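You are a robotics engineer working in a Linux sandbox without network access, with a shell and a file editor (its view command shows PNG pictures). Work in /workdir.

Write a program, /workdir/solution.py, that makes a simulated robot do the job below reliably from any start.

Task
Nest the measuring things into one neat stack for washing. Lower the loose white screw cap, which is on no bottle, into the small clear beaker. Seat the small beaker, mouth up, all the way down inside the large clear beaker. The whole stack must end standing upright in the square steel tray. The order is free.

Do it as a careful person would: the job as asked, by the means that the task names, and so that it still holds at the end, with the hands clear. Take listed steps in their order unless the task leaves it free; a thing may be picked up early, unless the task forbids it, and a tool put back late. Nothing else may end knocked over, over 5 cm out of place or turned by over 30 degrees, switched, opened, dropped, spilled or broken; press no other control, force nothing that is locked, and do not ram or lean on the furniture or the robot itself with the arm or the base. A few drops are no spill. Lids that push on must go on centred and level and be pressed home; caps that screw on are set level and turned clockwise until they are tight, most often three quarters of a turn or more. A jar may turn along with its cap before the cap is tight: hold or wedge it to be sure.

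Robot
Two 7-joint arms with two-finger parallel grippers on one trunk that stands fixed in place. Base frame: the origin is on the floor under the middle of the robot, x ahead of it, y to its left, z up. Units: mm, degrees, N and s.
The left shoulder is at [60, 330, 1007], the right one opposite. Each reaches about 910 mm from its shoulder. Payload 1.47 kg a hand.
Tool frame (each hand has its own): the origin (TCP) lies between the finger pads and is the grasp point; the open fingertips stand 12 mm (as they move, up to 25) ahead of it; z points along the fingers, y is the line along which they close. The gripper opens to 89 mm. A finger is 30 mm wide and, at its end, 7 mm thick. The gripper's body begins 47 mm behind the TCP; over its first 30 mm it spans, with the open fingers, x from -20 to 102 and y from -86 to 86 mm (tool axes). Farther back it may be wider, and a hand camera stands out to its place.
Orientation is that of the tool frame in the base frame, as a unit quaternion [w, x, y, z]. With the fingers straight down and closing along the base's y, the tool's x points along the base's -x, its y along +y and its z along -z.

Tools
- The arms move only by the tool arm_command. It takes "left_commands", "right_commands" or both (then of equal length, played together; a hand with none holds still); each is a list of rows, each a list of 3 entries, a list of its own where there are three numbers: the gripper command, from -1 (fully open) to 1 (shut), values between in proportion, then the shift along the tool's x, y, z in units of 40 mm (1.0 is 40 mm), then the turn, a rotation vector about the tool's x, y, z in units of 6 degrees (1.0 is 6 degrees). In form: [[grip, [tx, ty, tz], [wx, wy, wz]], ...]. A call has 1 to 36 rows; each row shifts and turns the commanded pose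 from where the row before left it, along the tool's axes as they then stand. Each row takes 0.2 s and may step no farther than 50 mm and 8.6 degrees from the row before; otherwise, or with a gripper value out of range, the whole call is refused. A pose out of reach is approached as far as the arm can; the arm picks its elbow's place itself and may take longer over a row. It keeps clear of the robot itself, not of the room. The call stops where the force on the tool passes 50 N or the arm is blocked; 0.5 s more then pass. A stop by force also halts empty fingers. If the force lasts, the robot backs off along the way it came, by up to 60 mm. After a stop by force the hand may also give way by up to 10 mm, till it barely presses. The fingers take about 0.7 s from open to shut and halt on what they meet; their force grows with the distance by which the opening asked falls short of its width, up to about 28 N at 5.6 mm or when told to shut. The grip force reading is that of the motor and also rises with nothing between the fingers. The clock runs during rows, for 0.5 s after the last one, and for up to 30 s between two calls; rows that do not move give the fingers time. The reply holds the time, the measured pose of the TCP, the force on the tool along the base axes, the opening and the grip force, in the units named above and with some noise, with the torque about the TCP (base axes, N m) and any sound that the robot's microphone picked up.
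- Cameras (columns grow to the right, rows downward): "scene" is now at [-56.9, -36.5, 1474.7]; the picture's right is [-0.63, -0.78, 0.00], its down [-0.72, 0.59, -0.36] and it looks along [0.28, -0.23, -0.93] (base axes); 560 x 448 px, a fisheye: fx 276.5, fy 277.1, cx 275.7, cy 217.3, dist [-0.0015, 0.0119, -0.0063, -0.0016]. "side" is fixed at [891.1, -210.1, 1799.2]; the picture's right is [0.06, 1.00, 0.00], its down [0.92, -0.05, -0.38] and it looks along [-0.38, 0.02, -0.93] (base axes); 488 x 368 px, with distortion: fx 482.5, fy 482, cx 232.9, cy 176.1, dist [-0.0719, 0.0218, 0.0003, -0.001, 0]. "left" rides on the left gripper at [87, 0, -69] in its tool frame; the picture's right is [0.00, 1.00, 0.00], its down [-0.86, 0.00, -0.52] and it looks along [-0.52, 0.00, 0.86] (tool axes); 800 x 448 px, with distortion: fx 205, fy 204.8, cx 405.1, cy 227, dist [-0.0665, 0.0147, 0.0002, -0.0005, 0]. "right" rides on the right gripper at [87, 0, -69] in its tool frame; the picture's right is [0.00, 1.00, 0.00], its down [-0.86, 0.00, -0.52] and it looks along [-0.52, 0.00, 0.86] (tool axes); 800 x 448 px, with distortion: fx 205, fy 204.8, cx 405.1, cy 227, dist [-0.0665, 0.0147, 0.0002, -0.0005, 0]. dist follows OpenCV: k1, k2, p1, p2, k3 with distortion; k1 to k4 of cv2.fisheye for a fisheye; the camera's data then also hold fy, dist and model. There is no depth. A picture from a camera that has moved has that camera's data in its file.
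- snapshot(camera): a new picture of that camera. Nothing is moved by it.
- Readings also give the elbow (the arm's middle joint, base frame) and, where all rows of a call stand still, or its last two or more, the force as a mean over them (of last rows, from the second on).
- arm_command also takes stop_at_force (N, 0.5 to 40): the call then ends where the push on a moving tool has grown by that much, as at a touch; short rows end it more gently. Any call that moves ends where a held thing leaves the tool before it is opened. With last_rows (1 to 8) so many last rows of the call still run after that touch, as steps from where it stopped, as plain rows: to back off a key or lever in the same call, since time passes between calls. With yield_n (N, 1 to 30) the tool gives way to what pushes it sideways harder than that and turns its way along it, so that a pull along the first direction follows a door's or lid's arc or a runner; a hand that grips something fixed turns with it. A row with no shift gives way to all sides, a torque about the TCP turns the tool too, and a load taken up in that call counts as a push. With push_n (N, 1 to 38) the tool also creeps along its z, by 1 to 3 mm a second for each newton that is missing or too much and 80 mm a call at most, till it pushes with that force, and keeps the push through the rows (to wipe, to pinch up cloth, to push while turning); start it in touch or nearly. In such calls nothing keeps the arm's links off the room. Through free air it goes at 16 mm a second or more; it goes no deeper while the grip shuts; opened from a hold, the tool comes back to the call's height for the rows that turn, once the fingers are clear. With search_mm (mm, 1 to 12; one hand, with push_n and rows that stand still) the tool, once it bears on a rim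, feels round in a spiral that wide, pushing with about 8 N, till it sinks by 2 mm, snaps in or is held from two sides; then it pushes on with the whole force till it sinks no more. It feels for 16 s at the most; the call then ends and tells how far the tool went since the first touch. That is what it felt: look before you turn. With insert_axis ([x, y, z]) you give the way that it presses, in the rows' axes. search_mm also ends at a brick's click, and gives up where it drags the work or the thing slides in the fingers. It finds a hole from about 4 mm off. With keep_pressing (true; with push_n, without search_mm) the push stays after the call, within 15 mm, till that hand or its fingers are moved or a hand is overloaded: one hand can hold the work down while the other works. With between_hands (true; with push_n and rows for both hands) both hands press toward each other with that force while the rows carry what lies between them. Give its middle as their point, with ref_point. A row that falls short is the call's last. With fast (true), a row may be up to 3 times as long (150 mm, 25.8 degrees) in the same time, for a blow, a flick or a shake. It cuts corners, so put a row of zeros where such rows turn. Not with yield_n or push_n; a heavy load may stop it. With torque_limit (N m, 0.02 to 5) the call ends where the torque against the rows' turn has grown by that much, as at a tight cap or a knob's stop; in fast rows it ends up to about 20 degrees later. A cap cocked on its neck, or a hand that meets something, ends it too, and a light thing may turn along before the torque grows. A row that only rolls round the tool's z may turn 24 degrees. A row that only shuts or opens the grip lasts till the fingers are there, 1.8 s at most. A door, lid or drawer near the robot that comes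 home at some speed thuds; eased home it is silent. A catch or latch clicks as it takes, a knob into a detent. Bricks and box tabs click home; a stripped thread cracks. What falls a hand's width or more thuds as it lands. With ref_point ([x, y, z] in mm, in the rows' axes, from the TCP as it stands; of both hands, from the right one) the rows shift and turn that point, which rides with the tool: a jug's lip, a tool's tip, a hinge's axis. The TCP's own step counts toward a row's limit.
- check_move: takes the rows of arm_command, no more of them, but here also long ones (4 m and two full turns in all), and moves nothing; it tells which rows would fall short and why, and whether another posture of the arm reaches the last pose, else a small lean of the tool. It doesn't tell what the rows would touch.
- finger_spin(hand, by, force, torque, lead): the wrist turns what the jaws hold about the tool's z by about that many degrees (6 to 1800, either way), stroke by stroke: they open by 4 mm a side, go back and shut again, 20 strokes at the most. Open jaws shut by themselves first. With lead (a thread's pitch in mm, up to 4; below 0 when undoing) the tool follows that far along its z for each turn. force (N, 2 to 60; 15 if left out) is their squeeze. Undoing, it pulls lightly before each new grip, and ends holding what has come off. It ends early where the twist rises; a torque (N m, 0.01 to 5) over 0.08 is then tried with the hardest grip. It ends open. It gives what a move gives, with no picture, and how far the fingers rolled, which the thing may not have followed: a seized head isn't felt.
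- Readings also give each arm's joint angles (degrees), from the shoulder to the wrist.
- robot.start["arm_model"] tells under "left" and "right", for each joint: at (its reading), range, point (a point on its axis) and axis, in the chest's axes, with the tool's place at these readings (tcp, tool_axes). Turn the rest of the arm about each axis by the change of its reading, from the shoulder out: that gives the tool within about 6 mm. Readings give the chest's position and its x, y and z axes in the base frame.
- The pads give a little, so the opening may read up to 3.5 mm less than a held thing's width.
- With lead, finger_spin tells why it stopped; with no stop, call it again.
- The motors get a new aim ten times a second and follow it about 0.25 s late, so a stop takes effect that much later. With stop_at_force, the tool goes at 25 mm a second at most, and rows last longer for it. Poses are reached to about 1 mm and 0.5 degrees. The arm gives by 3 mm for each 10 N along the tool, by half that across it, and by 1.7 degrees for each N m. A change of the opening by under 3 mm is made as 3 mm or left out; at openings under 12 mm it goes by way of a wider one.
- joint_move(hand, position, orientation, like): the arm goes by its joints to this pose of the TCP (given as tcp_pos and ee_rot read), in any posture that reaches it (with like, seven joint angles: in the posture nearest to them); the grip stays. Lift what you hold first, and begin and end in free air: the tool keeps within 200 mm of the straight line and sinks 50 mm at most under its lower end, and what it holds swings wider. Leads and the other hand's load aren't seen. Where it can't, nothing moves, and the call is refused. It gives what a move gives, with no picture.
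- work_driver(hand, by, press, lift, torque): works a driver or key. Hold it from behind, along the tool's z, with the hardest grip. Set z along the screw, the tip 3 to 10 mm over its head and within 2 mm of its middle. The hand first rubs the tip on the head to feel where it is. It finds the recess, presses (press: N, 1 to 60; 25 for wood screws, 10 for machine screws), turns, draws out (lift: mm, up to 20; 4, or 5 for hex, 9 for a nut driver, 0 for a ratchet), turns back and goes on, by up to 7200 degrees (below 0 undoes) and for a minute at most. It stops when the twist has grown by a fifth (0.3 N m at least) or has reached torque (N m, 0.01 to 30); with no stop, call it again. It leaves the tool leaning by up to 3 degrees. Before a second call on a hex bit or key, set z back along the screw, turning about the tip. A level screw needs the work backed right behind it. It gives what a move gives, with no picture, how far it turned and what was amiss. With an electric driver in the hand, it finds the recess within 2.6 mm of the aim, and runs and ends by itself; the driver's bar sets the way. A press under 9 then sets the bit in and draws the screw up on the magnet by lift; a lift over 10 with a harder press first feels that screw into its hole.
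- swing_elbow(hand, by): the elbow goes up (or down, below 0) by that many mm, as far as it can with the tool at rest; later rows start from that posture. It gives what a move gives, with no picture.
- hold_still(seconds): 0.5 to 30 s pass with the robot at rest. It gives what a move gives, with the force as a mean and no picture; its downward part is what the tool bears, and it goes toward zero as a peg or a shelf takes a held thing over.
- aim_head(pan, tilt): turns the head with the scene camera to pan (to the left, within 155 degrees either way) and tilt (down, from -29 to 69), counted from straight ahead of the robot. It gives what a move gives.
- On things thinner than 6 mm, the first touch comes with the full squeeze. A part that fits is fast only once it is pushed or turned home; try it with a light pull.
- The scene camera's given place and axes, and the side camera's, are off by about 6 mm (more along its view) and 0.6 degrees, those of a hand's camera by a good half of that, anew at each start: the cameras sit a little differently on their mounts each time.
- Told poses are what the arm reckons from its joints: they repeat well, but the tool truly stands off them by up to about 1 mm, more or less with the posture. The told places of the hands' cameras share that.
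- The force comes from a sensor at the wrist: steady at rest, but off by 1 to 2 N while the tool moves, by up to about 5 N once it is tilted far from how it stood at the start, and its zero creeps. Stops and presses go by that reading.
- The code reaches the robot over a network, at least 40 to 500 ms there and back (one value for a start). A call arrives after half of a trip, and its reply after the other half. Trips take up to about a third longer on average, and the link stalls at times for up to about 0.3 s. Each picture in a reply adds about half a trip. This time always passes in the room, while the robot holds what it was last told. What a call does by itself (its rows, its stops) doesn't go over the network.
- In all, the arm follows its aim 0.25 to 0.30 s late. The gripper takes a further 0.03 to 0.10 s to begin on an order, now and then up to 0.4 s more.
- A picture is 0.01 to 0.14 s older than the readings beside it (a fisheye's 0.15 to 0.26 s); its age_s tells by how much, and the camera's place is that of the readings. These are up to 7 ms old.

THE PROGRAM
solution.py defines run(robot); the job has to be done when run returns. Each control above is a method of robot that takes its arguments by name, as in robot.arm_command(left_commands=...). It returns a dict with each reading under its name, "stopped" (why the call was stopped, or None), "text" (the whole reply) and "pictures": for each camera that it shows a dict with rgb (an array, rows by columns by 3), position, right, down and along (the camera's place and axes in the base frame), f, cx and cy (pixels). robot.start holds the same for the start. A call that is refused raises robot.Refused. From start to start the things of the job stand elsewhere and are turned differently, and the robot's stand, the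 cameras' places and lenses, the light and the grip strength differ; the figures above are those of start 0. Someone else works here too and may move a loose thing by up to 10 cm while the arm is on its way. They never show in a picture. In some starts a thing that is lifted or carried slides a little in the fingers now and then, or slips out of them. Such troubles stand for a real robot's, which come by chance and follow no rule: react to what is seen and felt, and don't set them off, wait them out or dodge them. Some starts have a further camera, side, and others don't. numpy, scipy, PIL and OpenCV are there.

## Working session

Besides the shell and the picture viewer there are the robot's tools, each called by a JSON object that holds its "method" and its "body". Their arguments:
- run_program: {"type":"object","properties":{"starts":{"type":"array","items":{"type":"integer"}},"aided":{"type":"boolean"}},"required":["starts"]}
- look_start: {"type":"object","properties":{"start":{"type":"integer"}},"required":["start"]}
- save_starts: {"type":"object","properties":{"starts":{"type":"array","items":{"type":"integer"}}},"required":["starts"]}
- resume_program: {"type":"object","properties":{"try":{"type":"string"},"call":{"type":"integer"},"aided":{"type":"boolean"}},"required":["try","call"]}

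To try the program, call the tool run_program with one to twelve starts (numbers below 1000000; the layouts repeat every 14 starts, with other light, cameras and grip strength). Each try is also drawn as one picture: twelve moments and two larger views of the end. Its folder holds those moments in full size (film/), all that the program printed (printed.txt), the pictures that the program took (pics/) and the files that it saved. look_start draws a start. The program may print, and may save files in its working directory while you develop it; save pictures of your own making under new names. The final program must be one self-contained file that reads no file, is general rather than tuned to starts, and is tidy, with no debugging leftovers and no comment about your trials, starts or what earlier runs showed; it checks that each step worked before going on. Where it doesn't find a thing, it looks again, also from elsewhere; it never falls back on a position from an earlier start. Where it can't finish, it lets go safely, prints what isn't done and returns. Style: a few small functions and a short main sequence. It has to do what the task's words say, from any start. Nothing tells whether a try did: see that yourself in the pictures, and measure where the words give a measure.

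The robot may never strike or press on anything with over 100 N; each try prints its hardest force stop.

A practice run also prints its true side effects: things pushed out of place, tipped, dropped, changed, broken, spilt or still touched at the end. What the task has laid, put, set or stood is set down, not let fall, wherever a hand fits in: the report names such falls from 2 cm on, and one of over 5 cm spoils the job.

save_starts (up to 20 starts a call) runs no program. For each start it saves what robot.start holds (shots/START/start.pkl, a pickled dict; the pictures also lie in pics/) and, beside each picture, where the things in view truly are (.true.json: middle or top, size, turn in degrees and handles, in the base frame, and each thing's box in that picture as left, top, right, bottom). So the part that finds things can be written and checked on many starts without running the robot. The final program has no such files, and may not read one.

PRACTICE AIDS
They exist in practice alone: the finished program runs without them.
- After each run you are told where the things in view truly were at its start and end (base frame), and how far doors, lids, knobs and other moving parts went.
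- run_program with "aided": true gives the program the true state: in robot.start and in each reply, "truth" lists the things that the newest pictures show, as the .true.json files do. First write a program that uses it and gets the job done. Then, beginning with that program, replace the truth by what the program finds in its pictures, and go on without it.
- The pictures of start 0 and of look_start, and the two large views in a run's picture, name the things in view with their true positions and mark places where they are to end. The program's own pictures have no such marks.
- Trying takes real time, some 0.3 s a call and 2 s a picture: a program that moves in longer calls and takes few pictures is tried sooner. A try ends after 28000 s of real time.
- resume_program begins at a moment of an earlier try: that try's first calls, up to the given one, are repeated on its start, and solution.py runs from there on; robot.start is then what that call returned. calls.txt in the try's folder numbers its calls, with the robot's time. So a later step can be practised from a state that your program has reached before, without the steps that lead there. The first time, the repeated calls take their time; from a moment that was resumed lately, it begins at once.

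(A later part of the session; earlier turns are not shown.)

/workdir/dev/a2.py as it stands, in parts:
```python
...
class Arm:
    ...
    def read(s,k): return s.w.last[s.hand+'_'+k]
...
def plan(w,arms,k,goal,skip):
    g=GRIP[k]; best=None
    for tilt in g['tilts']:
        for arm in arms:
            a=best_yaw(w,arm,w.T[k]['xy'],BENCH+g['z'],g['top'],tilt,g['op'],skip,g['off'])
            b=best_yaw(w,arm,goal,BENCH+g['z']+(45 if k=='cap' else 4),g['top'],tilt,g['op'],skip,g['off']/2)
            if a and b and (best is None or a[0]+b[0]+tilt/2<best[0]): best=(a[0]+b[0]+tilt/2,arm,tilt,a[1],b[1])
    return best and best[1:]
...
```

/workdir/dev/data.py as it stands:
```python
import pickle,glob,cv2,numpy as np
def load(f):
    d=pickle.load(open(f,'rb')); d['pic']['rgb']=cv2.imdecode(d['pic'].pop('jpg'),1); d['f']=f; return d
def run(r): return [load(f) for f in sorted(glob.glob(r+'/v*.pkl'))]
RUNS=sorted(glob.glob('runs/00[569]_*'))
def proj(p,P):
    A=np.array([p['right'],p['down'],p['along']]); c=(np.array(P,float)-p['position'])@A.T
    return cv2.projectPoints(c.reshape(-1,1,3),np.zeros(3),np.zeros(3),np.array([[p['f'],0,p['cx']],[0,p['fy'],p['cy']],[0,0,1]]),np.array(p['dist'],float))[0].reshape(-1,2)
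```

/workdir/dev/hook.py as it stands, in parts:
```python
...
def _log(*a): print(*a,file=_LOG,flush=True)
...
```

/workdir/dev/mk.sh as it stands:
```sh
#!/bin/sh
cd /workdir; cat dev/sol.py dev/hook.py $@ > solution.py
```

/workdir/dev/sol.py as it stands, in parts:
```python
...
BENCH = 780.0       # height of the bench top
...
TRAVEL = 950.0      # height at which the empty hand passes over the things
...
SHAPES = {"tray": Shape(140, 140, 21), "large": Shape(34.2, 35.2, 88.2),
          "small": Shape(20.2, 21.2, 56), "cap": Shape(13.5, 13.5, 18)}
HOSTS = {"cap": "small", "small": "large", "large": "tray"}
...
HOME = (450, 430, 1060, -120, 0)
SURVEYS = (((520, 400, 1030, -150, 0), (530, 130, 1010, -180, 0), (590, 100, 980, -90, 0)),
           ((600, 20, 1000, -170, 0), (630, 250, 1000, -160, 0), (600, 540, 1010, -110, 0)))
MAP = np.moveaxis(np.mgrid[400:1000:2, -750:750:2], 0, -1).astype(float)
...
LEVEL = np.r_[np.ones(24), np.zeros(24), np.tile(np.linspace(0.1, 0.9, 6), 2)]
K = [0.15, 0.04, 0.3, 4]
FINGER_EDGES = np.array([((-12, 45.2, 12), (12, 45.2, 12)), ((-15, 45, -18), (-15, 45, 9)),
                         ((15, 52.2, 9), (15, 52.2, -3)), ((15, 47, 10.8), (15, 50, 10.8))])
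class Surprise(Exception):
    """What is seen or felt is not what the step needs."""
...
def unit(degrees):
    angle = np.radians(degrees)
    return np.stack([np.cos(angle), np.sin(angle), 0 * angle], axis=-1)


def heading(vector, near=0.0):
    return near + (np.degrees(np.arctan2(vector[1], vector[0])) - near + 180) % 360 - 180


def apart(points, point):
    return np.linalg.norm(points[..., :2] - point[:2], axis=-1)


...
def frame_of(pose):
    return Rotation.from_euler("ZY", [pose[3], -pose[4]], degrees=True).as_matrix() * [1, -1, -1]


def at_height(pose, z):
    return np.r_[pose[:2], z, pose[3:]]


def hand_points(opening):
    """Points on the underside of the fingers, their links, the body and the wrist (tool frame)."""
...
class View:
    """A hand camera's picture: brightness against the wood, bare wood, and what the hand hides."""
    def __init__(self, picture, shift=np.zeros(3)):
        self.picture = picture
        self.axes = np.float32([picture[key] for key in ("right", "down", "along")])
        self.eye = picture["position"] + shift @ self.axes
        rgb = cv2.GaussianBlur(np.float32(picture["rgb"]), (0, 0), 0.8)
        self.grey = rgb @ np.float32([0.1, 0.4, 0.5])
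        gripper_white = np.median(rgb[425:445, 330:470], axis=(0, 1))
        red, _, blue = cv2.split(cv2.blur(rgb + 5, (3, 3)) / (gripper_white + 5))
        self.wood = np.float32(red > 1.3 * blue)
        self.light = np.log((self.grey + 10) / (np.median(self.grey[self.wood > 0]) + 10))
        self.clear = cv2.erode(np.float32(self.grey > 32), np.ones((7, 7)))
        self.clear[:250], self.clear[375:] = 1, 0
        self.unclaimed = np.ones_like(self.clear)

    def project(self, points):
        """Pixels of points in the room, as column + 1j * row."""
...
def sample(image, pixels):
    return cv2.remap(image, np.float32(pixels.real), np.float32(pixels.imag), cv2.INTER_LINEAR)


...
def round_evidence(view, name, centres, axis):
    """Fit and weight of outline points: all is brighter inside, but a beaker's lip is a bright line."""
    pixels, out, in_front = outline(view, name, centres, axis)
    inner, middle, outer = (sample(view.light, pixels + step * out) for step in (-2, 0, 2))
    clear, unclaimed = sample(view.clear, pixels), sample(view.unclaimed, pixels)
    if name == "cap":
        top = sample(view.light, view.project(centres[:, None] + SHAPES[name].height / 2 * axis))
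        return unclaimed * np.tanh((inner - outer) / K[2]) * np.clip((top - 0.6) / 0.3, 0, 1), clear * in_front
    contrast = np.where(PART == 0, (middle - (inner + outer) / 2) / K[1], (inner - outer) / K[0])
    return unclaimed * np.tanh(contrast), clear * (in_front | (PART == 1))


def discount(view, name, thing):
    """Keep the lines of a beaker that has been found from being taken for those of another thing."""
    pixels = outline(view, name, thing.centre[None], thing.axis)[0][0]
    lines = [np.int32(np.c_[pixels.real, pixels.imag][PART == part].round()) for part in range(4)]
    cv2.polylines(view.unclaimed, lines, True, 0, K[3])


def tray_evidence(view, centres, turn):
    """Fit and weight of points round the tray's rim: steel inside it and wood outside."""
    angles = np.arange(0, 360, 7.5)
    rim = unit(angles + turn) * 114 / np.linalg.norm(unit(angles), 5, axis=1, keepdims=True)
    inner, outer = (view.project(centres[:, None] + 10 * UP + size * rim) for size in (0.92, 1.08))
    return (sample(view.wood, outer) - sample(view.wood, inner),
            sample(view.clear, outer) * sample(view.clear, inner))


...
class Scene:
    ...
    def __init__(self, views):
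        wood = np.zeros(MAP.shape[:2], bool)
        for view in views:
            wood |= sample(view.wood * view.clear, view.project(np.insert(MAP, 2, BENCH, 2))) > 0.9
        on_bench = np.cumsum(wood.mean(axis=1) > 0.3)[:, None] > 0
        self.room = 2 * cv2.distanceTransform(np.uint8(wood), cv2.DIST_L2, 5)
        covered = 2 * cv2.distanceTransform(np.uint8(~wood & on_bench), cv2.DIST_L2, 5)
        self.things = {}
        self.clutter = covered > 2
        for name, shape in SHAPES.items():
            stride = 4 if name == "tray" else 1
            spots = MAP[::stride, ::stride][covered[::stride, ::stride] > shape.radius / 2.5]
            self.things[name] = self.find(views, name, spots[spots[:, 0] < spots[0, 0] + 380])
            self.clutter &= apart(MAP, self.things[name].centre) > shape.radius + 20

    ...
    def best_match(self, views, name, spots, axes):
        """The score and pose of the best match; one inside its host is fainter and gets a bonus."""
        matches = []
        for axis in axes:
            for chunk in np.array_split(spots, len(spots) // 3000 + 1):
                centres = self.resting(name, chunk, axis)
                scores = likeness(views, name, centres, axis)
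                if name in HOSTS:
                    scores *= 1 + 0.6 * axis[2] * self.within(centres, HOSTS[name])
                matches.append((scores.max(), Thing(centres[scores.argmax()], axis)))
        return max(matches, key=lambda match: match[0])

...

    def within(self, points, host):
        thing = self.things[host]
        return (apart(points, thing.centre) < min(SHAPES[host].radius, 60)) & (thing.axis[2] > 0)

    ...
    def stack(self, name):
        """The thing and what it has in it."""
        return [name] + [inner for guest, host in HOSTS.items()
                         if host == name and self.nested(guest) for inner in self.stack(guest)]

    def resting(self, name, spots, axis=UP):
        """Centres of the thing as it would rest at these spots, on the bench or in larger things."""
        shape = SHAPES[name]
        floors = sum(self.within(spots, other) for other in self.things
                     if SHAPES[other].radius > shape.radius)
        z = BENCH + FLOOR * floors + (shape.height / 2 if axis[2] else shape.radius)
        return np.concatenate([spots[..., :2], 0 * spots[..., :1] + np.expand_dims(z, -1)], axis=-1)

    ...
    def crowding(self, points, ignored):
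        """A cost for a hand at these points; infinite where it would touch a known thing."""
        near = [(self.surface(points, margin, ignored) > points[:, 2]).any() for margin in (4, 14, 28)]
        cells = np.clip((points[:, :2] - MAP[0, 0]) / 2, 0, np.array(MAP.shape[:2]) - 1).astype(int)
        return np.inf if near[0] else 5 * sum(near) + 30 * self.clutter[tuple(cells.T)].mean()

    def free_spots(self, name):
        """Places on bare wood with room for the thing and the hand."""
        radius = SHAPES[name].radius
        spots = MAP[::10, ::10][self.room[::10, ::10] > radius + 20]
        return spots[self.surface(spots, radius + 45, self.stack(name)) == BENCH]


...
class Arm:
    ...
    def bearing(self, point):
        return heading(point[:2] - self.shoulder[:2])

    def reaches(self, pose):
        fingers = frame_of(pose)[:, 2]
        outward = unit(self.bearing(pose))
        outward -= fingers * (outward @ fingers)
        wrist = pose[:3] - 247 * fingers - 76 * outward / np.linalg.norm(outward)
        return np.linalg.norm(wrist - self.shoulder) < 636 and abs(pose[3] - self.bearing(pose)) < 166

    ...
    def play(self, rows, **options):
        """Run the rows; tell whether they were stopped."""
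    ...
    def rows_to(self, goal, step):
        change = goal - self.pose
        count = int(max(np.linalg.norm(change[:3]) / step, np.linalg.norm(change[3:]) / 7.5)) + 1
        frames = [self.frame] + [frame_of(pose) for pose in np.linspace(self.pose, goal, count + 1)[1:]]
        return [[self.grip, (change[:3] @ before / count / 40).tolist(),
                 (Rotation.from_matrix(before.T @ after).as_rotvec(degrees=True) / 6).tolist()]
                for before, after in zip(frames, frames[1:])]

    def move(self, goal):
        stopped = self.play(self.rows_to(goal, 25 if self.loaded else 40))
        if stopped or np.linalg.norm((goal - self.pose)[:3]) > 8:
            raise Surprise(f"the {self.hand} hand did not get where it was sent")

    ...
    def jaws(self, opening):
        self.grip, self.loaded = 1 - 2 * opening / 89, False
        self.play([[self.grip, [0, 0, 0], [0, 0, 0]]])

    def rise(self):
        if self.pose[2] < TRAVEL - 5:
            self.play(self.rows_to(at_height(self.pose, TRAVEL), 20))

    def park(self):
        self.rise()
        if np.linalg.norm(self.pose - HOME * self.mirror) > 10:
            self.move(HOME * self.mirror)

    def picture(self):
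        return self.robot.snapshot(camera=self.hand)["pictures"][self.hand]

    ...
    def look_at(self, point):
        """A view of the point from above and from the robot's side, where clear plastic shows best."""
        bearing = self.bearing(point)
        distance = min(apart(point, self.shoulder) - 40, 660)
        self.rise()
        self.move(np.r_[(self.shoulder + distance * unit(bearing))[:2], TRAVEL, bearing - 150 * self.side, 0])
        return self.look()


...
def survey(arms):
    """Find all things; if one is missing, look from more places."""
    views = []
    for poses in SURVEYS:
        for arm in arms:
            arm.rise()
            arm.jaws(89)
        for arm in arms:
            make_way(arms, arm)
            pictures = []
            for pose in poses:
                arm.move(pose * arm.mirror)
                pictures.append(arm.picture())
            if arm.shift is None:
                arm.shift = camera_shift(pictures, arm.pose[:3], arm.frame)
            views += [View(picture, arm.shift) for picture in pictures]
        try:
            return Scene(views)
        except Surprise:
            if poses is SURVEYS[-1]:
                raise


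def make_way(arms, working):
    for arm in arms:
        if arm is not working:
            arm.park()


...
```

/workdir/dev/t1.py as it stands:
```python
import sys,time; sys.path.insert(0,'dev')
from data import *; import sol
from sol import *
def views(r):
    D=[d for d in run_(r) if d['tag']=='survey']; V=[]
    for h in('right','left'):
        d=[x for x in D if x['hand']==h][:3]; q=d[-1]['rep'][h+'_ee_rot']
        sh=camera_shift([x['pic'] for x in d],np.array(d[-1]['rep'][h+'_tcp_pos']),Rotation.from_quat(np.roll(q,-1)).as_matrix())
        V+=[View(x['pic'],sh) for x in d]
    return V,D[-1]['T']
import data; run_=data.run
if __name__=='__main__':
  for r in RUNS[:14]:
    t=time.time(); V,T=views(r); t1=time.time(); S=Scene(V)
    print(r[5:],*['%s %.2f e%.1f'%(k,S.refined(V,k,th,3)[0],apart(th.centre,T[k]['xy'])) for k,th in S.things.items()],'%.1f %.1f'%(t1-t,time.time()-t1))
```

View /tmp/m.png

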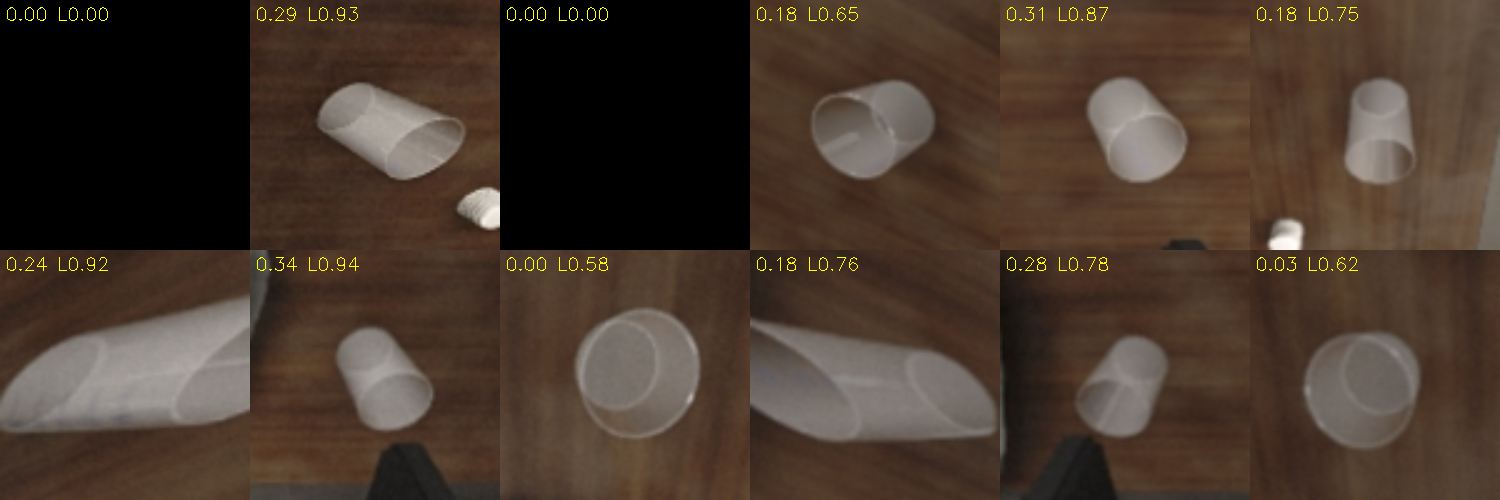

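```bash
cd /workdir && python - <<'E'
s=open('dev/sol.py').read()
def rep(a,b):
    global s
    assert s.count(a)==1,(s.count(a),a); s=s.replace(a,b)
rep("        self.unclaimed = np.ones_like(self.clear)\n","")
a=s.index('def discount'); b=s.index('def tray_evidence'); s=s[:a]+s[b:]
rep("    clear, unclaimed = sample(view.clear, pixels), sample(view.unclaimed, pixels)\n","    clear = sample(view.clear, pixels)\n")
rep("unclaimed * np.tanh((inner - outer) / K[2])","np.tanh((inner - outer) / 0.2)")
rep("unclaimed * np.tanh(contrast)","np.tanh(contrast)")
rep("/ K[1], (inner - outer) / K[0])","/ 0.025, (inner - outer) / 0.08)")
rep("K = [0.15, 0.04, 0.3, 4]\n","")
rep('''NAMES =''','''FADING = {"tray": 1.4, "large": 1.25}   # how much fainter a thing looks inside these
NAMES =''')
rep('''                if name in HOSTS:
                    scores *= 1 + 0.6 * axis[2] * self.within(centres, HOSTS[name])
''','''                for host in FADING.keys() & self.larger(name):
                    scores[self.within(centres, host)] *= FADING[host]
''')
rep('''"""The score and pose of the best match; one inside its host is fainter and gets a bonus."""''','''"""The score and the pose of the best match among these spots and axes."""''')
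rep('''        floors = sum(self.within(spots, other) for other in self.things
                     if SHAPES[other].radius > shape.radius)
''','''        floors = sum(self.within(spots, other) for other in self.larger(name))
''')
rep('''    def within(self''','''    def larger(self, name):
        return [other for other in self.things if SHAPES[other].radius > SHAPES[name].radius]

    def within(self''')
rep("spots[0, 0] + 380","spots[0, 0] + 340")
a=s.index('SURVEYS ='); b=s.index('MAP =')
s=s[:a]+'''SURVEYS = (((590, 470, 1000, -145, 0), (600, 260, 990, -165, 0), (590, 60, 990, -180, 0),
            (590, 100, 980, -90, 0)),
           ((530, 130, 1010, -180, 0), (630, 360, 1000, -150, 0), (600, 560, 1010, -110, 0)))
'''+s[b:]
rep('''    def park(self):
        self.rise()
        if np.linalg.norm(self.pose - HOME * self.mirror) > 10:
            self.move(HOME * self.mirror)
''','''    def tucked(self, pose):
        """The pose drawn in far enough for the hand to turn freely."""
        excess = max(apart(pose, self.shoulder) - 640, 0)
        return pose - np.r_[excess * unit(self.bearing(pose)), 0, 0]

    def travel(self, goal):
        """Take the empty hand over the things to the goal."""
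        self.rise()
        for pose in (self.tucked(self.pose), self.tucked(goal), goal):
            if np.linalg.norm(pose - self.pose) > 5:
                self.move(pose)
''')
rep('''        distance = min(apart(point, self.shoulder) - 40, 660)
        self.rise()
        self.move(np.r_[(self.shoulder + distance * unit(bearing))[:2], TRAVEL, bearing - 150 * self.side, 0])
''','''        self.travel(self.tucked(np.r_[(point - 20 * unit(bearing))[:2], TRAVEL, bearing - 150 * self.side, 0]))
''')
rep("            arm.park()","            arm.travel(HOME * arm.mirror)")
rep("                arm.move(pose * arm.mirror)","                arm.travel(pose * arm.mirror)")
rep('''    arm.rise()
    arm.jaws(grip.opening)
    arm.move(at_height(plan.pick, TRAVEL))
''','''    arm.travel(at_height(plan.pick, TRAVEL))
    arm.jaws(grip.opening)
''')
open('dev/sol.py','w').write(s)
E
cat > dev/x_drop.py <<'E'

# dev experiment: let a thing fall on purpose once, to practise the recovery
import random as _r
_done=[0]; _sd=set_down; _carry=carry
def carry(scene,name,arm,load,place):
    if name==_WHAT and not _done[0]:
        _done[0]=1; p=arm.pose.copy(); arm.move(at_height(p,p[2]+_H))
        q=arm.pose.copy(); q[4]+=_TILT; q[3]=arm.bearing(q)+_r.uniform(-140,140)*(_TILT==0 or .3); arm.move(q); arm.jaws(60 if name!='large' else 89); arm.robot.hold_still(seconds=1.5)
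        raise Surprise('DEV drop')
    return _carry(scene,name,arm,load,place)
E
echo "_WHAT,_H,_TILT='small',45,35" > /tmp/p.py; dev/mk.sh dev/x_drop.py /tmp/p.py
```

```text
(no output)
```

{"method": "run_program", "body": {"starts": [22,23,24], "aided": true}}

```text
start 22: the program ran to its end; ended at 229 s after 137 calls; force stops 0; side effects: none; picture: runs/012_start22/film.png
truly, at the start (base frame, mm): spare screw cap middle [682.0, 421.0, 789.0], turned 20.0 degrees; beaker small top [635.0, 303.0, 784.0], turned 22.0 degrees; small beaker middle [635.0, 303.0, 808.0], turned 22.0 degrees; beaker top [654.0, 146.0, 784.0], turned -19.0 degrees; large beaker middle [654.0, 146.0, 824.0], turned -19.0 degrees; drip tray top [685.0, -177.0, 784.0], turned -107.0 degrees
truly, at the end (base frame, mm): spare screw cap middle [699.0, -176.0, 806.0], turned 74.0 degrees; beaker small top [698.0, -175.0, 792.0], turned 109.0 degrees; small beaker middle [698.0, -175.0, 816.0], turned 109.0 degrees; beaker top [696.0, -168.0, 788.0], turned -39.0 degrees; large beaker middle [696.0, -168.0, 828.0], turned -39.0 degrees; drip tray top [685.0, -177.0, 784.0], turned -107.0 degrees; overcap middle [853.0, 535.0, 914.0], turned -78.0 degrees; clear square bottle pump head middle [853.0, 535.0, 916.0], slid to -0.0 (shut 0.0, open 5.0); drip tray middle [685.0, -177.0, 791.0], turned -107.0 degrees
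truly, parts that move: clear square bottle pump head slides from 0 (shut) to 5 (open) mm: -0 at the start, -0 to -0 on the way, -0 at the end; clear lotion sample bottle pump head slides from 0 (shut) to 5 (open) mm: -0 at the start, -0 to -0 on the way, -0 at the end; brown slim bottle pump head slides from 0 (shut) to 5 (open) mm: -0 at the start, -0 to -0 on the way, -0 at the end; clear round bottle pump head slides from 0 (shut) to 5 (open) mm: -0 at the start, -0 to -0 on the way, -0 at the end
Trouble: the cap is not where it should be.
Trouble: DEV drop.

start 23: the program ran to its end; ended at 234 s after 145 calls; force stops 0; side effects: none; picture: runs/012_start23/film.png
truly, at the start (base frame, mm): spare screw cap middle [717.0, 191.0, 789.0], turned -93.0 degrees; beaker small top [631.0, 8.0, 784.0], turned 18.0 degrees; small beaker middle [631.0, 8.0, 808.0], turned 18.0 degrees; beaker top [622.0, 276.0, 784.0], turned 26.0 degrees; large beaker middle [622.0, 276.0, 824.0], turned 26.0 degrees; drip tray top [615.0, -196.0, 784.0], turned -106.0 degrees; drip tray middle [615.0, -196.0, 791.0], turned -106.0 degrees
truly, at the end (base frame, mm): spare screw cap middle [616.0, -206.0, 805.0], turned 40.0 degrees; beaker small top [617.0, -205.0, 792.0], turned 162.0 degrees; small beaker middle [617.0, -205.0, 816.0], turned 162.0 degrees; beaker top [617.0, -195.0, 788.0], turned -13.0 degrees; large beaker middle [617.0, -195.0, 828.0], turned -13.0 degrees; drip tray top [615.0, -196.0, 784.0], turned -106.0 degrees; short treatment pump middle [803.0, 485.0, 848.0], turned -78.0 degrees; drip tray middle [615.0, -196.0, 791.0], turned -106.0 degrees; square bottle middle [803.0, 485.0, 838.0], turned -78.0 degrees
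truly, parts that move: clear square bottle pump head slides from 0 (shut) to 5 (open) mm: -0 at the start, -0 to -0 on the way, -0 at the end; clear lotion sample bottle pump head slides from 0 (shut) to 5 (open) mm: -0 at the start, -0 to -0 on the way, -0 at the end; clear round bottle pump head slides from 0 (shut) to 5 (open) mm: -0 at the start, -0 to -0 on the way, -0 at the end; first spare pump head slides from 0 (shut) to 5 (open) mm: -0 at the start, -0 to -0 on the way, -0 at the end; brown slim bottle pump head slides from 0 (shut) to 5 (open) mm: -0 at the start, -0 to -0 on the way, -0 at the end
Trouble: the thing slipped out of the fingers.
Trouble: DEV drop.

start 24: the program ran to its end; ended at 189 s after 110 calls; force stops 0; side effects: none; picture: runs/012_start24/film.png
truly, at the start (base frame, mm): spare screw cap middle [666.0, 253.0, 789.0], turned 47.0 degrees; beaker small top [594.0, 299.0, 784.0], turned 175.0 degrees; small beaker middle [594.0, 299.0, 808.0], turned 175.0 degrees; beaker top [663.0, 118.0, 784.0], turned -114.0 degrees; large beaker middle [663.0, 118.0, 824.0], turned -114.0 degrees; drip tray top [631.0, -193.0, 784.0], turned -49.0 degrees
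truly, at the end (base frame, mm): spare screw cap middle [636.0, -194.0, 805.0], turned 7.0 degrees; beaker small top [636.0, -196.0, 792.0], turned -105.0 degrees; small beaker middle [636.0, -196.0, 816.0], turned -105.0 degrees; beaker top [635.0, -187.0, 788.0], turned -139.0 degrees; large beaker middle [635.0, -187.0, 828.0], turned -139.0 degrees; drip tray top [631.0, -193.0, 784.0], turned -49.0 degrees; overcap middle [803.0, 485.0, 914.0], turned -78.0 degrees; clear square bottle pump head middle [803.0, 485.0, 916.0], slid to -0.0 (shut 0.0, open 5.0); short treatment pump middle [803.0, 485.0, 848.0], turned -78.0 degrees; drip tray middle [631.0, -193.0, 791.0], turned -49.0 degrees; square bottle middle [803.0, 485.0, 838.0], turned -78.0 degrees; stirring paddle middle [737.0, -610.0, 784.0], turned -87.0 degrees
truly, parts that move: clear square bottle pump head slides from 0 (shut) to 5 (open) mm: -0 at the start, -0 to -0 on the way, -0 at the end; clear lotion sample bottle pump head slides from 0 (shut) to 5 (open) mm: -0 at the start, -0 to -0 on the way, -0 at the end; clear round bottle pump head slides from 0 (shut) to 5 (open) mm: -0 at the start, -0 to -0 on the way, -0 at the end; first spare pump head slides from 0 (shut) to 5 (open) mm: -0 at the start, -0 to -0 on the way, -0 at the end; brown slim bottle pump head slides from 0 (shut) to 5 (open) mm: -0 at the start, -0 to -0 on the way, -0 at the end
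Trouble: DEV drop.
```

```bash
cd /workdir
for s in 22 23 24; do echo $s; awk '/DEV drop/{p=1} p' runs/012_start$s/log.txt | grep -E 'FIT|FIND|==|!!' | cut -c1-130 | awk '/TRANSFER small large/{exit} {print}'; done; awk '/TRANSFER small None/{p=1} p{print} /pic/{if(p&&++n==2)exit}' runs/012_start22/log.txt | cut -c1-170
```

```text
22
!! SURPRISE DEV drop
  FIND 0.75 tray [ 684.5 -176.5  790.5] ax up err [-0.5  0.5] dz -0 tilt 0
  FIND 0.79 large [652.8 145.8 824.1] ax up err [-1.2 -0.2] dz 0 tilt 0
  FIND 0.80 small [657.5 289.5 808. ] ax up err [-0.5 -0.5] dz 0 tilt 0
  FIND 0.72 cap [661.8 293.5 793. ] ax up err [1.8 3.5] dz -4 tilt 90
23
!! SURPRISE DEV drop
  FIND 0.66 tray [ 614.8 -196.2  790.5] ax up err [-0.2 -0.2] dz -0 tilt 0
  FIND 0.72 large [621.5 275.8 824.1] ax up err [-0.5 -0.2] dz 0 tilt 0
  FIND 0.83 small [664.   15.5 808. ] ax up err [-1.   0.5] dz 0 tilt 0
  FIND 0.67 cap [662.5   8.5 793. ] ax up err [-1.5 -7.5] dz -5 tilt 90
24
!! SURPRISE DEV drop
  FIND 0.71 tray [ 632.8 -193.5  790.5] ax up err [ 1.8 -0.5] dz -0 tilt 0
  FIND 0.68 large [662.2 118.  824.1] ax up err [-0.8  0. ] dz 0 tilt 0
  FIND 0.75 small [618. 281. 808.] ax up err [0. 0.] dz 0 tilt 0
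  FIND 0.65 cap [612.2 283.8 793. ] ax up err [-3.8  0.8] dz -5 tilt 90
```

```bash
cd /workdir
cat > dev/x_tip.py <<'E'

# dev experiment: push a beaker over once, to practise the recovery
import random as _r
_done=[0]; _nest=nest
def nest(arms,scene,name):
    if name==_WHAT and not _done[0]:
        _done[0]=1; c=scene.things[name].centre; sh=SHAPES[name]; arm=min(arms,key=lambda a:apart(a.shoulder,c)); make_way(arms,arm)
        ds=list(range(0,360,15)); _r.SystemRandom().shuffle(ds); free=scene.free_spots('cap') if 0 else MAP[scene.room>sh.radius+5]
        for d in ds:
            a=c-(sh.radius+22)*unit(d); b=c+(sh.height*.6-sh.radius)*unit(d); yaw=heading(unit(d+90),arm.bearing(c))
            if abs(yaw-arm.bearing(c))>150: yaw=heading(unit(d-90),arm.bearing(c))
            z=BENCH+sh.height+24-8; A=np.r_[a[:2],z,yaw,0]; B=np.r_[b[:2],z,yaw,0]
            if apart(free,c+(sh.height+sh.radius)*unit(d)).min()<3 and arm.reaches(A) and arm.reaches(B) and all(scene.crowding(P[:3]+hand_points(0)@frame_of(P).T,scene.stack(name))<12 for P in(A,B)): break
        _log('!! DEV push',d); arm.travel(at_height(A,TRAVEL)); arm.jaws(0); arm.move(A); arm.play(arm.rows_to(B,25)); arm.robot.hold_still(seconds=2)
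        raise Surprise('DEV tip')
    return _nest(arms,scene,name)
E
echo "_WHAT='small'" > /tmp/p.py; dev/mk.sh dev/x_tip.py /tmp/p.py
cat > dev/rec.sh <<'E'
for f in runs/$1*/log.txt; do echo $f; awk '/DEV/{p=1} p' $f | grep -E 'FIT|FIND|==|!!' | grep -v 'tray \[' | cut -c1-125 | awk "/TRANSFER $2/{print; exit} {print}" | head -${3:-24}; done
E
```

```text
(no output)
```

{"method": "run_program", "body": {"starts": [25,26,27], "aided": true}}

```text
start 25: the program ran to its end; ended at 411 s after 233 calls; force stops 0; side effects: beaker small tipped; picture: runs/013_start25/film.png
truly, at the start (base frame, mm): spare screw cap middle [570.0, 359.0, 789.0], turned 82.0 degrees; beaker small top [600.0, 165.0, 784.0], turned -70.0 degrees; small beaker middle [600.0, 165.0, 808.0], turned -70.0 degrees; beaker top [697.0, 250.0, 784.0], turned 109.0 degrees; large beaker middle [697.0, 250.0, 824.0], turned 109.0 degrees; drip tray top [617.0, -164.0, 784.0], turned 26.0 degrees
truly, at the end (base frame, mm): spare screw cap middle [583.0, 97.0, 796.0], turned 169.0 degrees; beaker small top [592.0, 137.0, 800.0], turned -15.0 degrees; small beaker middle [587.0, 113.0, 801.0], turned -15.0 degrees; beaker top [697.0, 250.0, 784.0], turned 109.0 degrees; large beaker middle [697.0, 250.0, 824.0], turned 109.0 degrees; drip tray top [617.0, -164.0, 784.0], turned 26.0 degrees; clear square bottle pump head middle [803.0, 485.0, 916.0], slid to -0.0 (shut 0.0, open 5.0); short treatment pump middle [803.0, 485.0, 848.0], turned -78.0 degrees; drip tray middle [617.0, -164.0, 791.0], turned 26.0 degrees; square bottle middle [803.0, 485.0, 838.0], turned -78.0 degrees; stirring paddle middle [785.0, -473.0, 784.0], turned -87.0 degrees
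truly, parts that move: clear square bottle pump head slides from 0 (shut) to 5 (open) mm: -0 at the start, -0 to -0 on the way, -0 at the end; clear lotion sample bottle pump head slides from 0 (shut) to 5 (open) mm: -0 at the start, -0 to -0 on the way, -0 at the end; clear round bottle pump head slides from 0 (shut) to 5 (open) mm: -0 at the start, -0 to -0 on the way, -0 at the end; first spare pump head slides from 0 (shut) to 5 (open) mm: -0 at the start, -0 to -0 on the way, -0 at the end
Trouble: the cap is not where it should be.
Trouble: DEV tip.
Trouble: the fingers met something on their way to the small beaker.
Trouble: the fingers met something on their way to the small beaker.
Trouble: the fingers met something on their way to the small beaker.
Trouble: the fingers met something on their way to the small beaker.
Trouble: the fingers met something on their way to the small beaker.
Trouble: the fingers met something on their way to the small beaker.
Not done: the small beaker is not known to be in the large beaker.
Not done: the large beaker is not known to be in the tray.

start 26: the program ran to its end; ended at 577 s after 242 calls; force stops 0; side effects: beaker small tipped; picture: runs/013_start26/film.png
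truly, at the start (base frame, mm): spare screw cap middle [667.0, 226.0, 789.0], turned 107.0 degrees; beaker small top [656.0, 138.0, 784.0], turned -73.0 degrees; small beaker middle [656.0, 138.0, 808.0], turned -73.0 degrees; beaker top [702.0, -28.0, 784.0], turned 164.0 degrees; large beaker middle [702.0, -28.0, 824.0], turned 164.0 degrees; drip tray top [658.0, -259.0, 784.0], turned -169.0 degrees
truly, at the end (base frame, mm): 
truly, parts that move: clear square bottle pump head slides from 0 (shut) to 5 (open) mm: -0 at the start, -0 to -0 on the way, -0 at the end; clear lotion sample bottle pump head slides from 0 (shut) to 5 (open) mm: -0 at the start, -0 to -0 on the way, -0 at the end; clear round bottle pump head slides from 0 (shut) to 5 (open) mm: -0 at the start, -0 to -0 on the way, -0 at the end; first spare pump head slides from 0 (shut) to 5 (open) mm: -0 at the start, -0 to -0 on the way, -0 at the end; brown slim bottle pump head slides from 0 (shut) to 5 (open) mm: -0 at the start, -0 to -0 on the way, -0 at the end
Trouble: the cap is not where it should be.
Trouble: the thing slipped out of the fingers.
Trouble: DEV tip.
Trouble: the cap is not where it should be.
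Trouble: no hand can bring the cap to the small beaker.
Trouble: the small beaker lies where it cannot be stood up.
Trouble: the small beaker lies where it cannot be stood up.
Trouble: the small beaker lies where it cannot be stood up.
Not done: the cap is not known to be in the small beaker.
Not done: the small beaker is not known to be in the large beaker.
Not done: the large beaker is not known to be in the tray.

start 27: the program ran to its end; ended at 339 s after 181 calls; force stops 0; side effects: none; picture: runs/013_start27/film.png
truly, at the start (base frame, mm): spare screw cap middle [540.0, 424.0, 789.0], turned -5.0 degrees; beaker small top [613.0, 234.0, 784.0], turned -107.0 degrees; small beaker middle [613.0, 234.0, 808.0], turned -107.0 degrees; beaker top [573.0, 104.0, 784.0], turned 120.0 degrees; large beaker middle [573.0, 104.0, 824.0], turned 120.0 degrees; drip tray top [564.0, -122.0, 784.0], turned 176.0 degrees; drip tray middle [564.0, -122.0, 791.0], turned 176.0 degrees
truly, at the end (base frame, mm): spare screw cap middle [523.0, 350.0, 793.0], turned -160.0 degrees; beaker small top [521.0, 351.0, 784.0], turned 118.0 degrees; small beaker middle [521.0, 351.0, 808.0], turned 118.0 degrees; beaker top [621.0, 133.0, 784.0], turned 120.0 degrees; large beaker middle [621.0, 133.0, 824.0], turned 120.0 degrees; drip tray top [564.0, -122.0, 784.0], turned 176.0 degrees; overcap middle [753.0, 435.0, 914.0], turned -78.0 degrees; clear square bottle pump head middle [753.0, 435.0, 916.0], slid to -0.0 (shut 0.0, open 5.0); short treatment pump middle [753.0, 435.0, 848.0], turned -78.0 degrees; square bottle middle [753.0, 435.0, 838.0], turned -78.0 degrees; stirring paddle middle [735.0, -461.0, 784.0], turned -87.0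 degrees; overcap middle [840.0, 545.0, 946.0], turned -90.0 degrees; brown slim bottle pump head middle [840.0, 545.0, 948.0], slid to -0.0 (shut 0.0, open 5.0); drip tray middle [564.0, -122.0, 791.0], turned 176.0 degrees; medium treatment pump middle [840.0, 545.0, 864.0], turned -90.0 degrees; slim bottle middle [835.0, 475.0, 854.0], turned -90.0 degrees
truly, parts that move: clear square bottle pump head slides from 0 (shut) to 5 (open) mm: -0 at the start, -0 to -0 on the way, -0 at the end; brown slim bottle pump head slides from 0 (shut) to 5 (open) mm: -0 at the start, -0 to -0 on the way, -0 at the end; clear lotion sample bottle pump head slides from 0 (shut) to 5 (open) mm: -0 at the start, -0 to -0 on the way, -0 at the end; clear round bottle pump head slides from 0 (shut) to 5 (open) mm: -0 at the start, -0 to -0 on the way, -0 at the end; first spare pump head slides from 0 (shut) to 5 (open) mm: -0 at the start, -0 to -0 on the way, -0 at the end
Trouble: DEV tip.
Trouble: the large beaker is not where it should be.
Trouble: the left hand did not get where it was sent.
Trouble: the left hand did not get where it was sent.
Trouble: the left hand did not get where it was sent.
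Trouble: the left hand did not get where it was sent.
Trouble: the left hand did not get where it was sent.
Trouble: the left hand did not get where it was sent.
Not done: the cap is not known to be in the small beaker.
Not done: the small beaker is not known to be in the large beaker.
Not done: the large beaker is not known to be in the tray.
```

```bash
cd /workdir && sh dev/rec.sh 013 'small large'
```

```text
runs/013_start25/log.txt
!! DEV push 255
!! SURPRISE DEV tip
  FIND 0.68 large [695.5 249.5 824.1] ax up err [-1.5 -0.5] dz 0 tilt 0
  FIND 0.54 small [586.  109.8 808. ] ax up err [-1.  -4.2] dz 7 tilt 88
  FIND 0.75 cap [578.5  94.8 793. ] ax up err [-3.5  0.8] dz -3 tilt 90
== TRANSFER small large left cost 0.0 [580.0, 124.0, 842.0, -158.0, 0.0] [686.0, 262.0, 846.0, -142.0, 0.0]
runs/013_start26/log.txt
!! DEV push 0
!! SURPRISE DEV tip
  FIND 0.70 large [700.  -28.5 824.1] ax up err [-2.  -0.5] dz 0 tilt 0
  FIND 0.55 small [710.2 146.8 801.2] ax [-1.    0.01 -0.  ] err [ 4.2 -0.2] dz 0 tilt 88
  FIND 0.60 cap [695.2 147.2 789. ] ax up err [1.2 2.2] dz -7 tilt 91
== TRANSFER small None left cost 58.3 [695.0, 147.0, 812.0, -181.0, -15.0] [630.0, 212.0, 823.0, -12.0, 75.0]
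  FIT 0.56 small [710.2 149.8 801.2] ax [-0.99 -0.1  -0.  ] err [4.2 2.8] dz 0 tilt 88
  FIT 0.50 small [631.9 210.5 808. ] ax up err [-73.1  62.5] dz -26 tilt 86
== TRANSFER cap small left cost 0.5 [695.0, 147.0, 813.0, -166.0, 0.0] [632.0, 211.0, 861.0, -147.0, 0.0]
  FIT 0.00 cap [678.8 130.8 789. ] ax up err [-15.2 -15.2] dz -40 tilt 88
!! SURPRISE the cap is not where it should be
  FIND 0.71 large [700.  -28.2 824.1] ax up err [-2.  -0.2] dz 0 tilt 0
  FIND 0.47 small [684.  -32.8 812. ] ax up err [ -21.  -180.8] dz -22 tilt 86
  FIND 0.49 cap [815.  752.5 789. ] ax up err [121.  606.5] dz -40 tilt 88
== TRANSFER large None right cost 12.2 [700.0, -28.0, 856.0, 40.0, 10.0] [600.0, -30.0, 856.0, 29.0, 10.0]
  FIT 0.92 large [702.  -27.  824.1] ax up err [0. 1.] dz 0 tilt 0
  FIT 0.77 large [600.9 -30.6 824.1] ax up err [-101.1   -2.6] dz 0 tilt 0
  FIT 0.53 small [588.7 -41.3 812. ] ax up err [-116.3 -189.3] dz -22 tilt 86
!! SURPRISE no hand can bring the cap to the small beaker
  FIND 0.73 large [599.8 -30.8 824.1] ax up err [-102.2   -2.8] dz 0 tilt 0
  FIND 0.46 small [ 871.  -524.   801.2] ax [-0.56  0.83  0.  ] err [ 166. -672.] dz -33 tilt 86
  FIND 0.50 cap [814.8 752.5 789. ] ax up err [120.8 606.5] dz -40 tilt 88
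!! SURPRISE the small beaker lies where it cannot be stood up
  FIND 0.72 large [599.5 -30.  824.1] ax up err [-102.5   -2. ] dz 0 tilt 0
runs/013_start27/log.txt
!! DEV push 120
!! SURPRISE DEV tip
  FIND 0.75 large [573.  103.2 824.1] ax up err [ 0.  -0.8] dz 0 tilt 0
  FIND 0.58 small [579.5 271.2 801.2] ax [-0.59  0.81  0.  ] err [ 0.5 -1.8] dz 0 tilt 88
  FIND 0.58 cap [765.  705.8 789. ] ax up err [193.  425.8] dz -7 tilt 90
== TRANSFER small None left cost 51.6 [571.0, 283.0, 812.0, 126.0, -15.0] [489.0, 271.0, 823.0, -8.0, 75.0]
  FIT 0.73 small [581.2 271.5 801.2] ax [-0.63  0.78  0.  ] err [ 2.2 -1.5] dz 0 tilt 88
  FIT 0.83 small [499.3 271.6 808. ] ax up err [0.3 0.6] dz 0 tilt 0
== TRANSFER small None left cost 0.0 [499.0, 272.0, 831.0, -143.0, 0.0] [520.0, 350.0, 831.0, -133.0, 0.0]
  FIT 0.83 small [499.1 271.1 808. ] ax up err [0.1 0.1] dz 0 tilt 0
  FIT 0.82 small [519.9 351.5 808. ] ax up err [-1.1  0.5] dz 0 tilt 0
== TRANSFER large None right cost 0.0 [573.0, 103.0, 856.0, 175.0, 0.0] [660.0, -330.0, 856.0, 135.0, 0.0]
  FIT 0.22 large [585.5 108.2 824.1] ax up err [-35.5 -24.8] dz 0 tilt 0
!! SURPRISE the large beaker is not where it should be
!! SURPRISE the left hand did not get where it was sent
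!! SURPRISE the left hand did not get where it was sent
!! SURPRISE the left hand did not get where it was sent
!! SURPRISE the left hand did not get where it was sent
!! SURPRISE the left hand did not get where it was sent
!! SURPRISE the left hand did not get where it was sent
```

```bash
cd /workdir && cat > /tmp/a.py <<'E'
import sys; sys.path.insert(0,'dev')
from t1 import *
rows=[]
for r in sorted(glob.glob('runs/013_*')):
    D=[d for d in run_(r) if d['T'].get('small',{}).get('tilt',0)>60 and not d['loaded']][:10]; ims=[]
    for d in D:
        v=View(d['pic'],d['shift']); T=d['T']['small']; c=np.r_[T['xy'],T['z']]; u=v.project(c); x,y=int(u.real),int(u.imag); dist=np.linalg.norm(c-v.eye)
        if not(30<x<770 and 20<y<360) or dist>420: continue
        im=cv2.copyMakeBorder(v.picture['rgb'],100,100,100,100,0)
        im=cv2.resize(im[y+50:y+150,x+50:x+150,::-1],None,fx=3,fy=3,interpolation=cv2.INTER_CUBIC); cv2.putText(im,d['f'][-7:-4],(5,20),0,.6,(0,255,255),1); ims.append(im)
    rows.append(np.hstack((ims+[ims[0]*0]*6)[:6]))
cv2.imwrite('/tmp/m.png',np.vstack(rows))
E
python /tmp/a.py; grep -B12 -m1 'did not get' runs/013_start27/log.txt | grep -v pic | cut -c1-200; awk '/TRANSFER small None/{p=1} p{print} /SURPRISE/{if(p)exit}' runs/013_start26/log.txt | grep -v pic | cut -c1-150 | head -16
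```

```text
    left [450.6, 429.7, 1060.3, -119.9, 0.2] w 88.7 F [-0.2, -0.2, 0.1] q [32, 29, -72, 83, -152, -88, 21] t 209.2 
    right [549.2, 82.2, 948.8, 175.2, -0.2] w 88.7 F [0.2, -0.2, 0.1] q [40, 35, 0, 71, 0, 74, -135] t 210.2 
    right [590.7, -469.7, 1000.8, 145.1, 0.2] w 88.7 F [0.0, -0.6, -0.1] q [6, 16, -24, 93, 7, 73, -164] t 213.9 
    right [600.0, -260.3, 990.0, 164.9, -0.0] w 88.7 F [0.6, -0.7, 0.4] q [18, 14, -12, 96, 3, 70, -160] t 216.2 
    right [589.5, -59.5, 990.0, 180.0, 0.0] w 88.7 F [0.2, -0.6, 0.3] q [31, 24, -5, 82, 2, 74, -154] t 219.5 
    right [590.4, -100.8, 979.1, 90.3, -0.2] w 88.7 F [0.2, 0.0, 0.0] q [39, 22, -19, 88, 7, 72, -71] t 223.4 
    right [448.3, -428.8, 1059.9, 119.8, 0.1] w 88.7 F [0.0, -0.2, 0.0] q [26, -19, -34, 117, -11, 79, -124] t 226.6 
    left [558.7, 461.4, 1014.1, -139.4, -0.1] w 88.7 F [-0.5, -0.6, 0.2] q [-6, 50, -29, 39, -158, -95, 16] t 228.5 
!! SURPRISE the left hand did not get where it was sent
== TRANSFER small None left cost 58.3 [695.0, 147.0, 812.0, -181.0, -15.0] [630.0, 212.0, 823.0, -12.0, 75.0]
    left [675.0, 151.0, 949.5, -180.6, -15.3] w 88.8 F [0.5, 0.1, 0.1] q [34, 24, -20, 94, 5, 48, -166] t 263.5 
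    left [694.8, 146.6, 950.7, -181.0, -14.7] w 88.8 F [0.3, 0.2, 0.5] q [32, 29, -19, 87, 6, 52, -168] t 264.5 
    left [695.4, 147.2, 950.2, -181.2, -14.8] w 70.0 F [0.5, 0.3, 0.2] q [32, 29, -18, 87, 6, 52, -168] t 265.8 
    left [695.7, 147.1, 862.6, -180.5, -15.2] w 70.0 F [0.7, 0.4, 0.4] q [32, 34, -18, 93, 9, 39, -169] t 267.2 
  FIT 0.56 small [710.2 149.8 801.2] ax [-0.99 -0.1  -0.  ] err [4.2 2.8] dz 0 tilt 88
    left [695.4, 147.6, 863.2, -174.1, -15.2] w 70.0 F [0.9, 0.0, 0.7] q [34, 35, -20, 92, 8, 41, -161] t 268.5 
    left [695.3, 147.7, 811.5, -173.9, -14.6] w 70.0 F [0.9, 0.1, 0.4] q [34, 40, -20, 93, 10, 35, -162] t 272.0 
    left [695.3, 147.5, 811.4, -173.9, -14.6] w 42.4 F [0.7, -0.1, 0.4] q [34, 40, -20, 93, 10, 35, -162] t 273.9 
    left [695.0, 147.9, 844.9, -173.9, -14.6] w 42.4 F [0.6, -0.2, 0.0] q [33, 37, -20, 93, 9, 39, -162] t 275.1 
    left [664.1, 177.7, 845.9, -97.5, 27.6] w 42.4 F [0.6, 0.0, 0.1] q [20, 40, -20, 85, 45, 67, -115] t 278.2 
    left [629.9, 212.8, 849.5, -11.8, 75.2] w 42.4 F [0.5, 0.1, 0.0] q [-40, 71, 60, 135, -1, -74, -58] t 283.1 
    left [630.1, 211.2, 819.8, -11.9, 75.4] w 42.4 F [0.7, 0.3, 0.6] q [-38, 75, 56, 132, -5, -75, -57] t 285.9 stopped in row 9 (left hand): the forc
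    left [630.1, 211.2, 819.7, -11.9, 75.4] w 70.0 F [0.6, -0.1, 0.2] q [-38, 75, 56, 132, -5, -75, -57] t 287.0 
    left [630.6, 211.5, 949.7, -11.8, 74.8] w 70.0 F [0.8, 0.1, 0.2] q [-47, 56, 74, 140, 15, -67, -58] t 289.3 
    left [619.3, 213.2, 949.3, -161.9, -0.2] w 70.0 F [0.8, -0.2, 0.2] q [-41, 42, 72, 92, -40, 77, -125] t 294.7 
```

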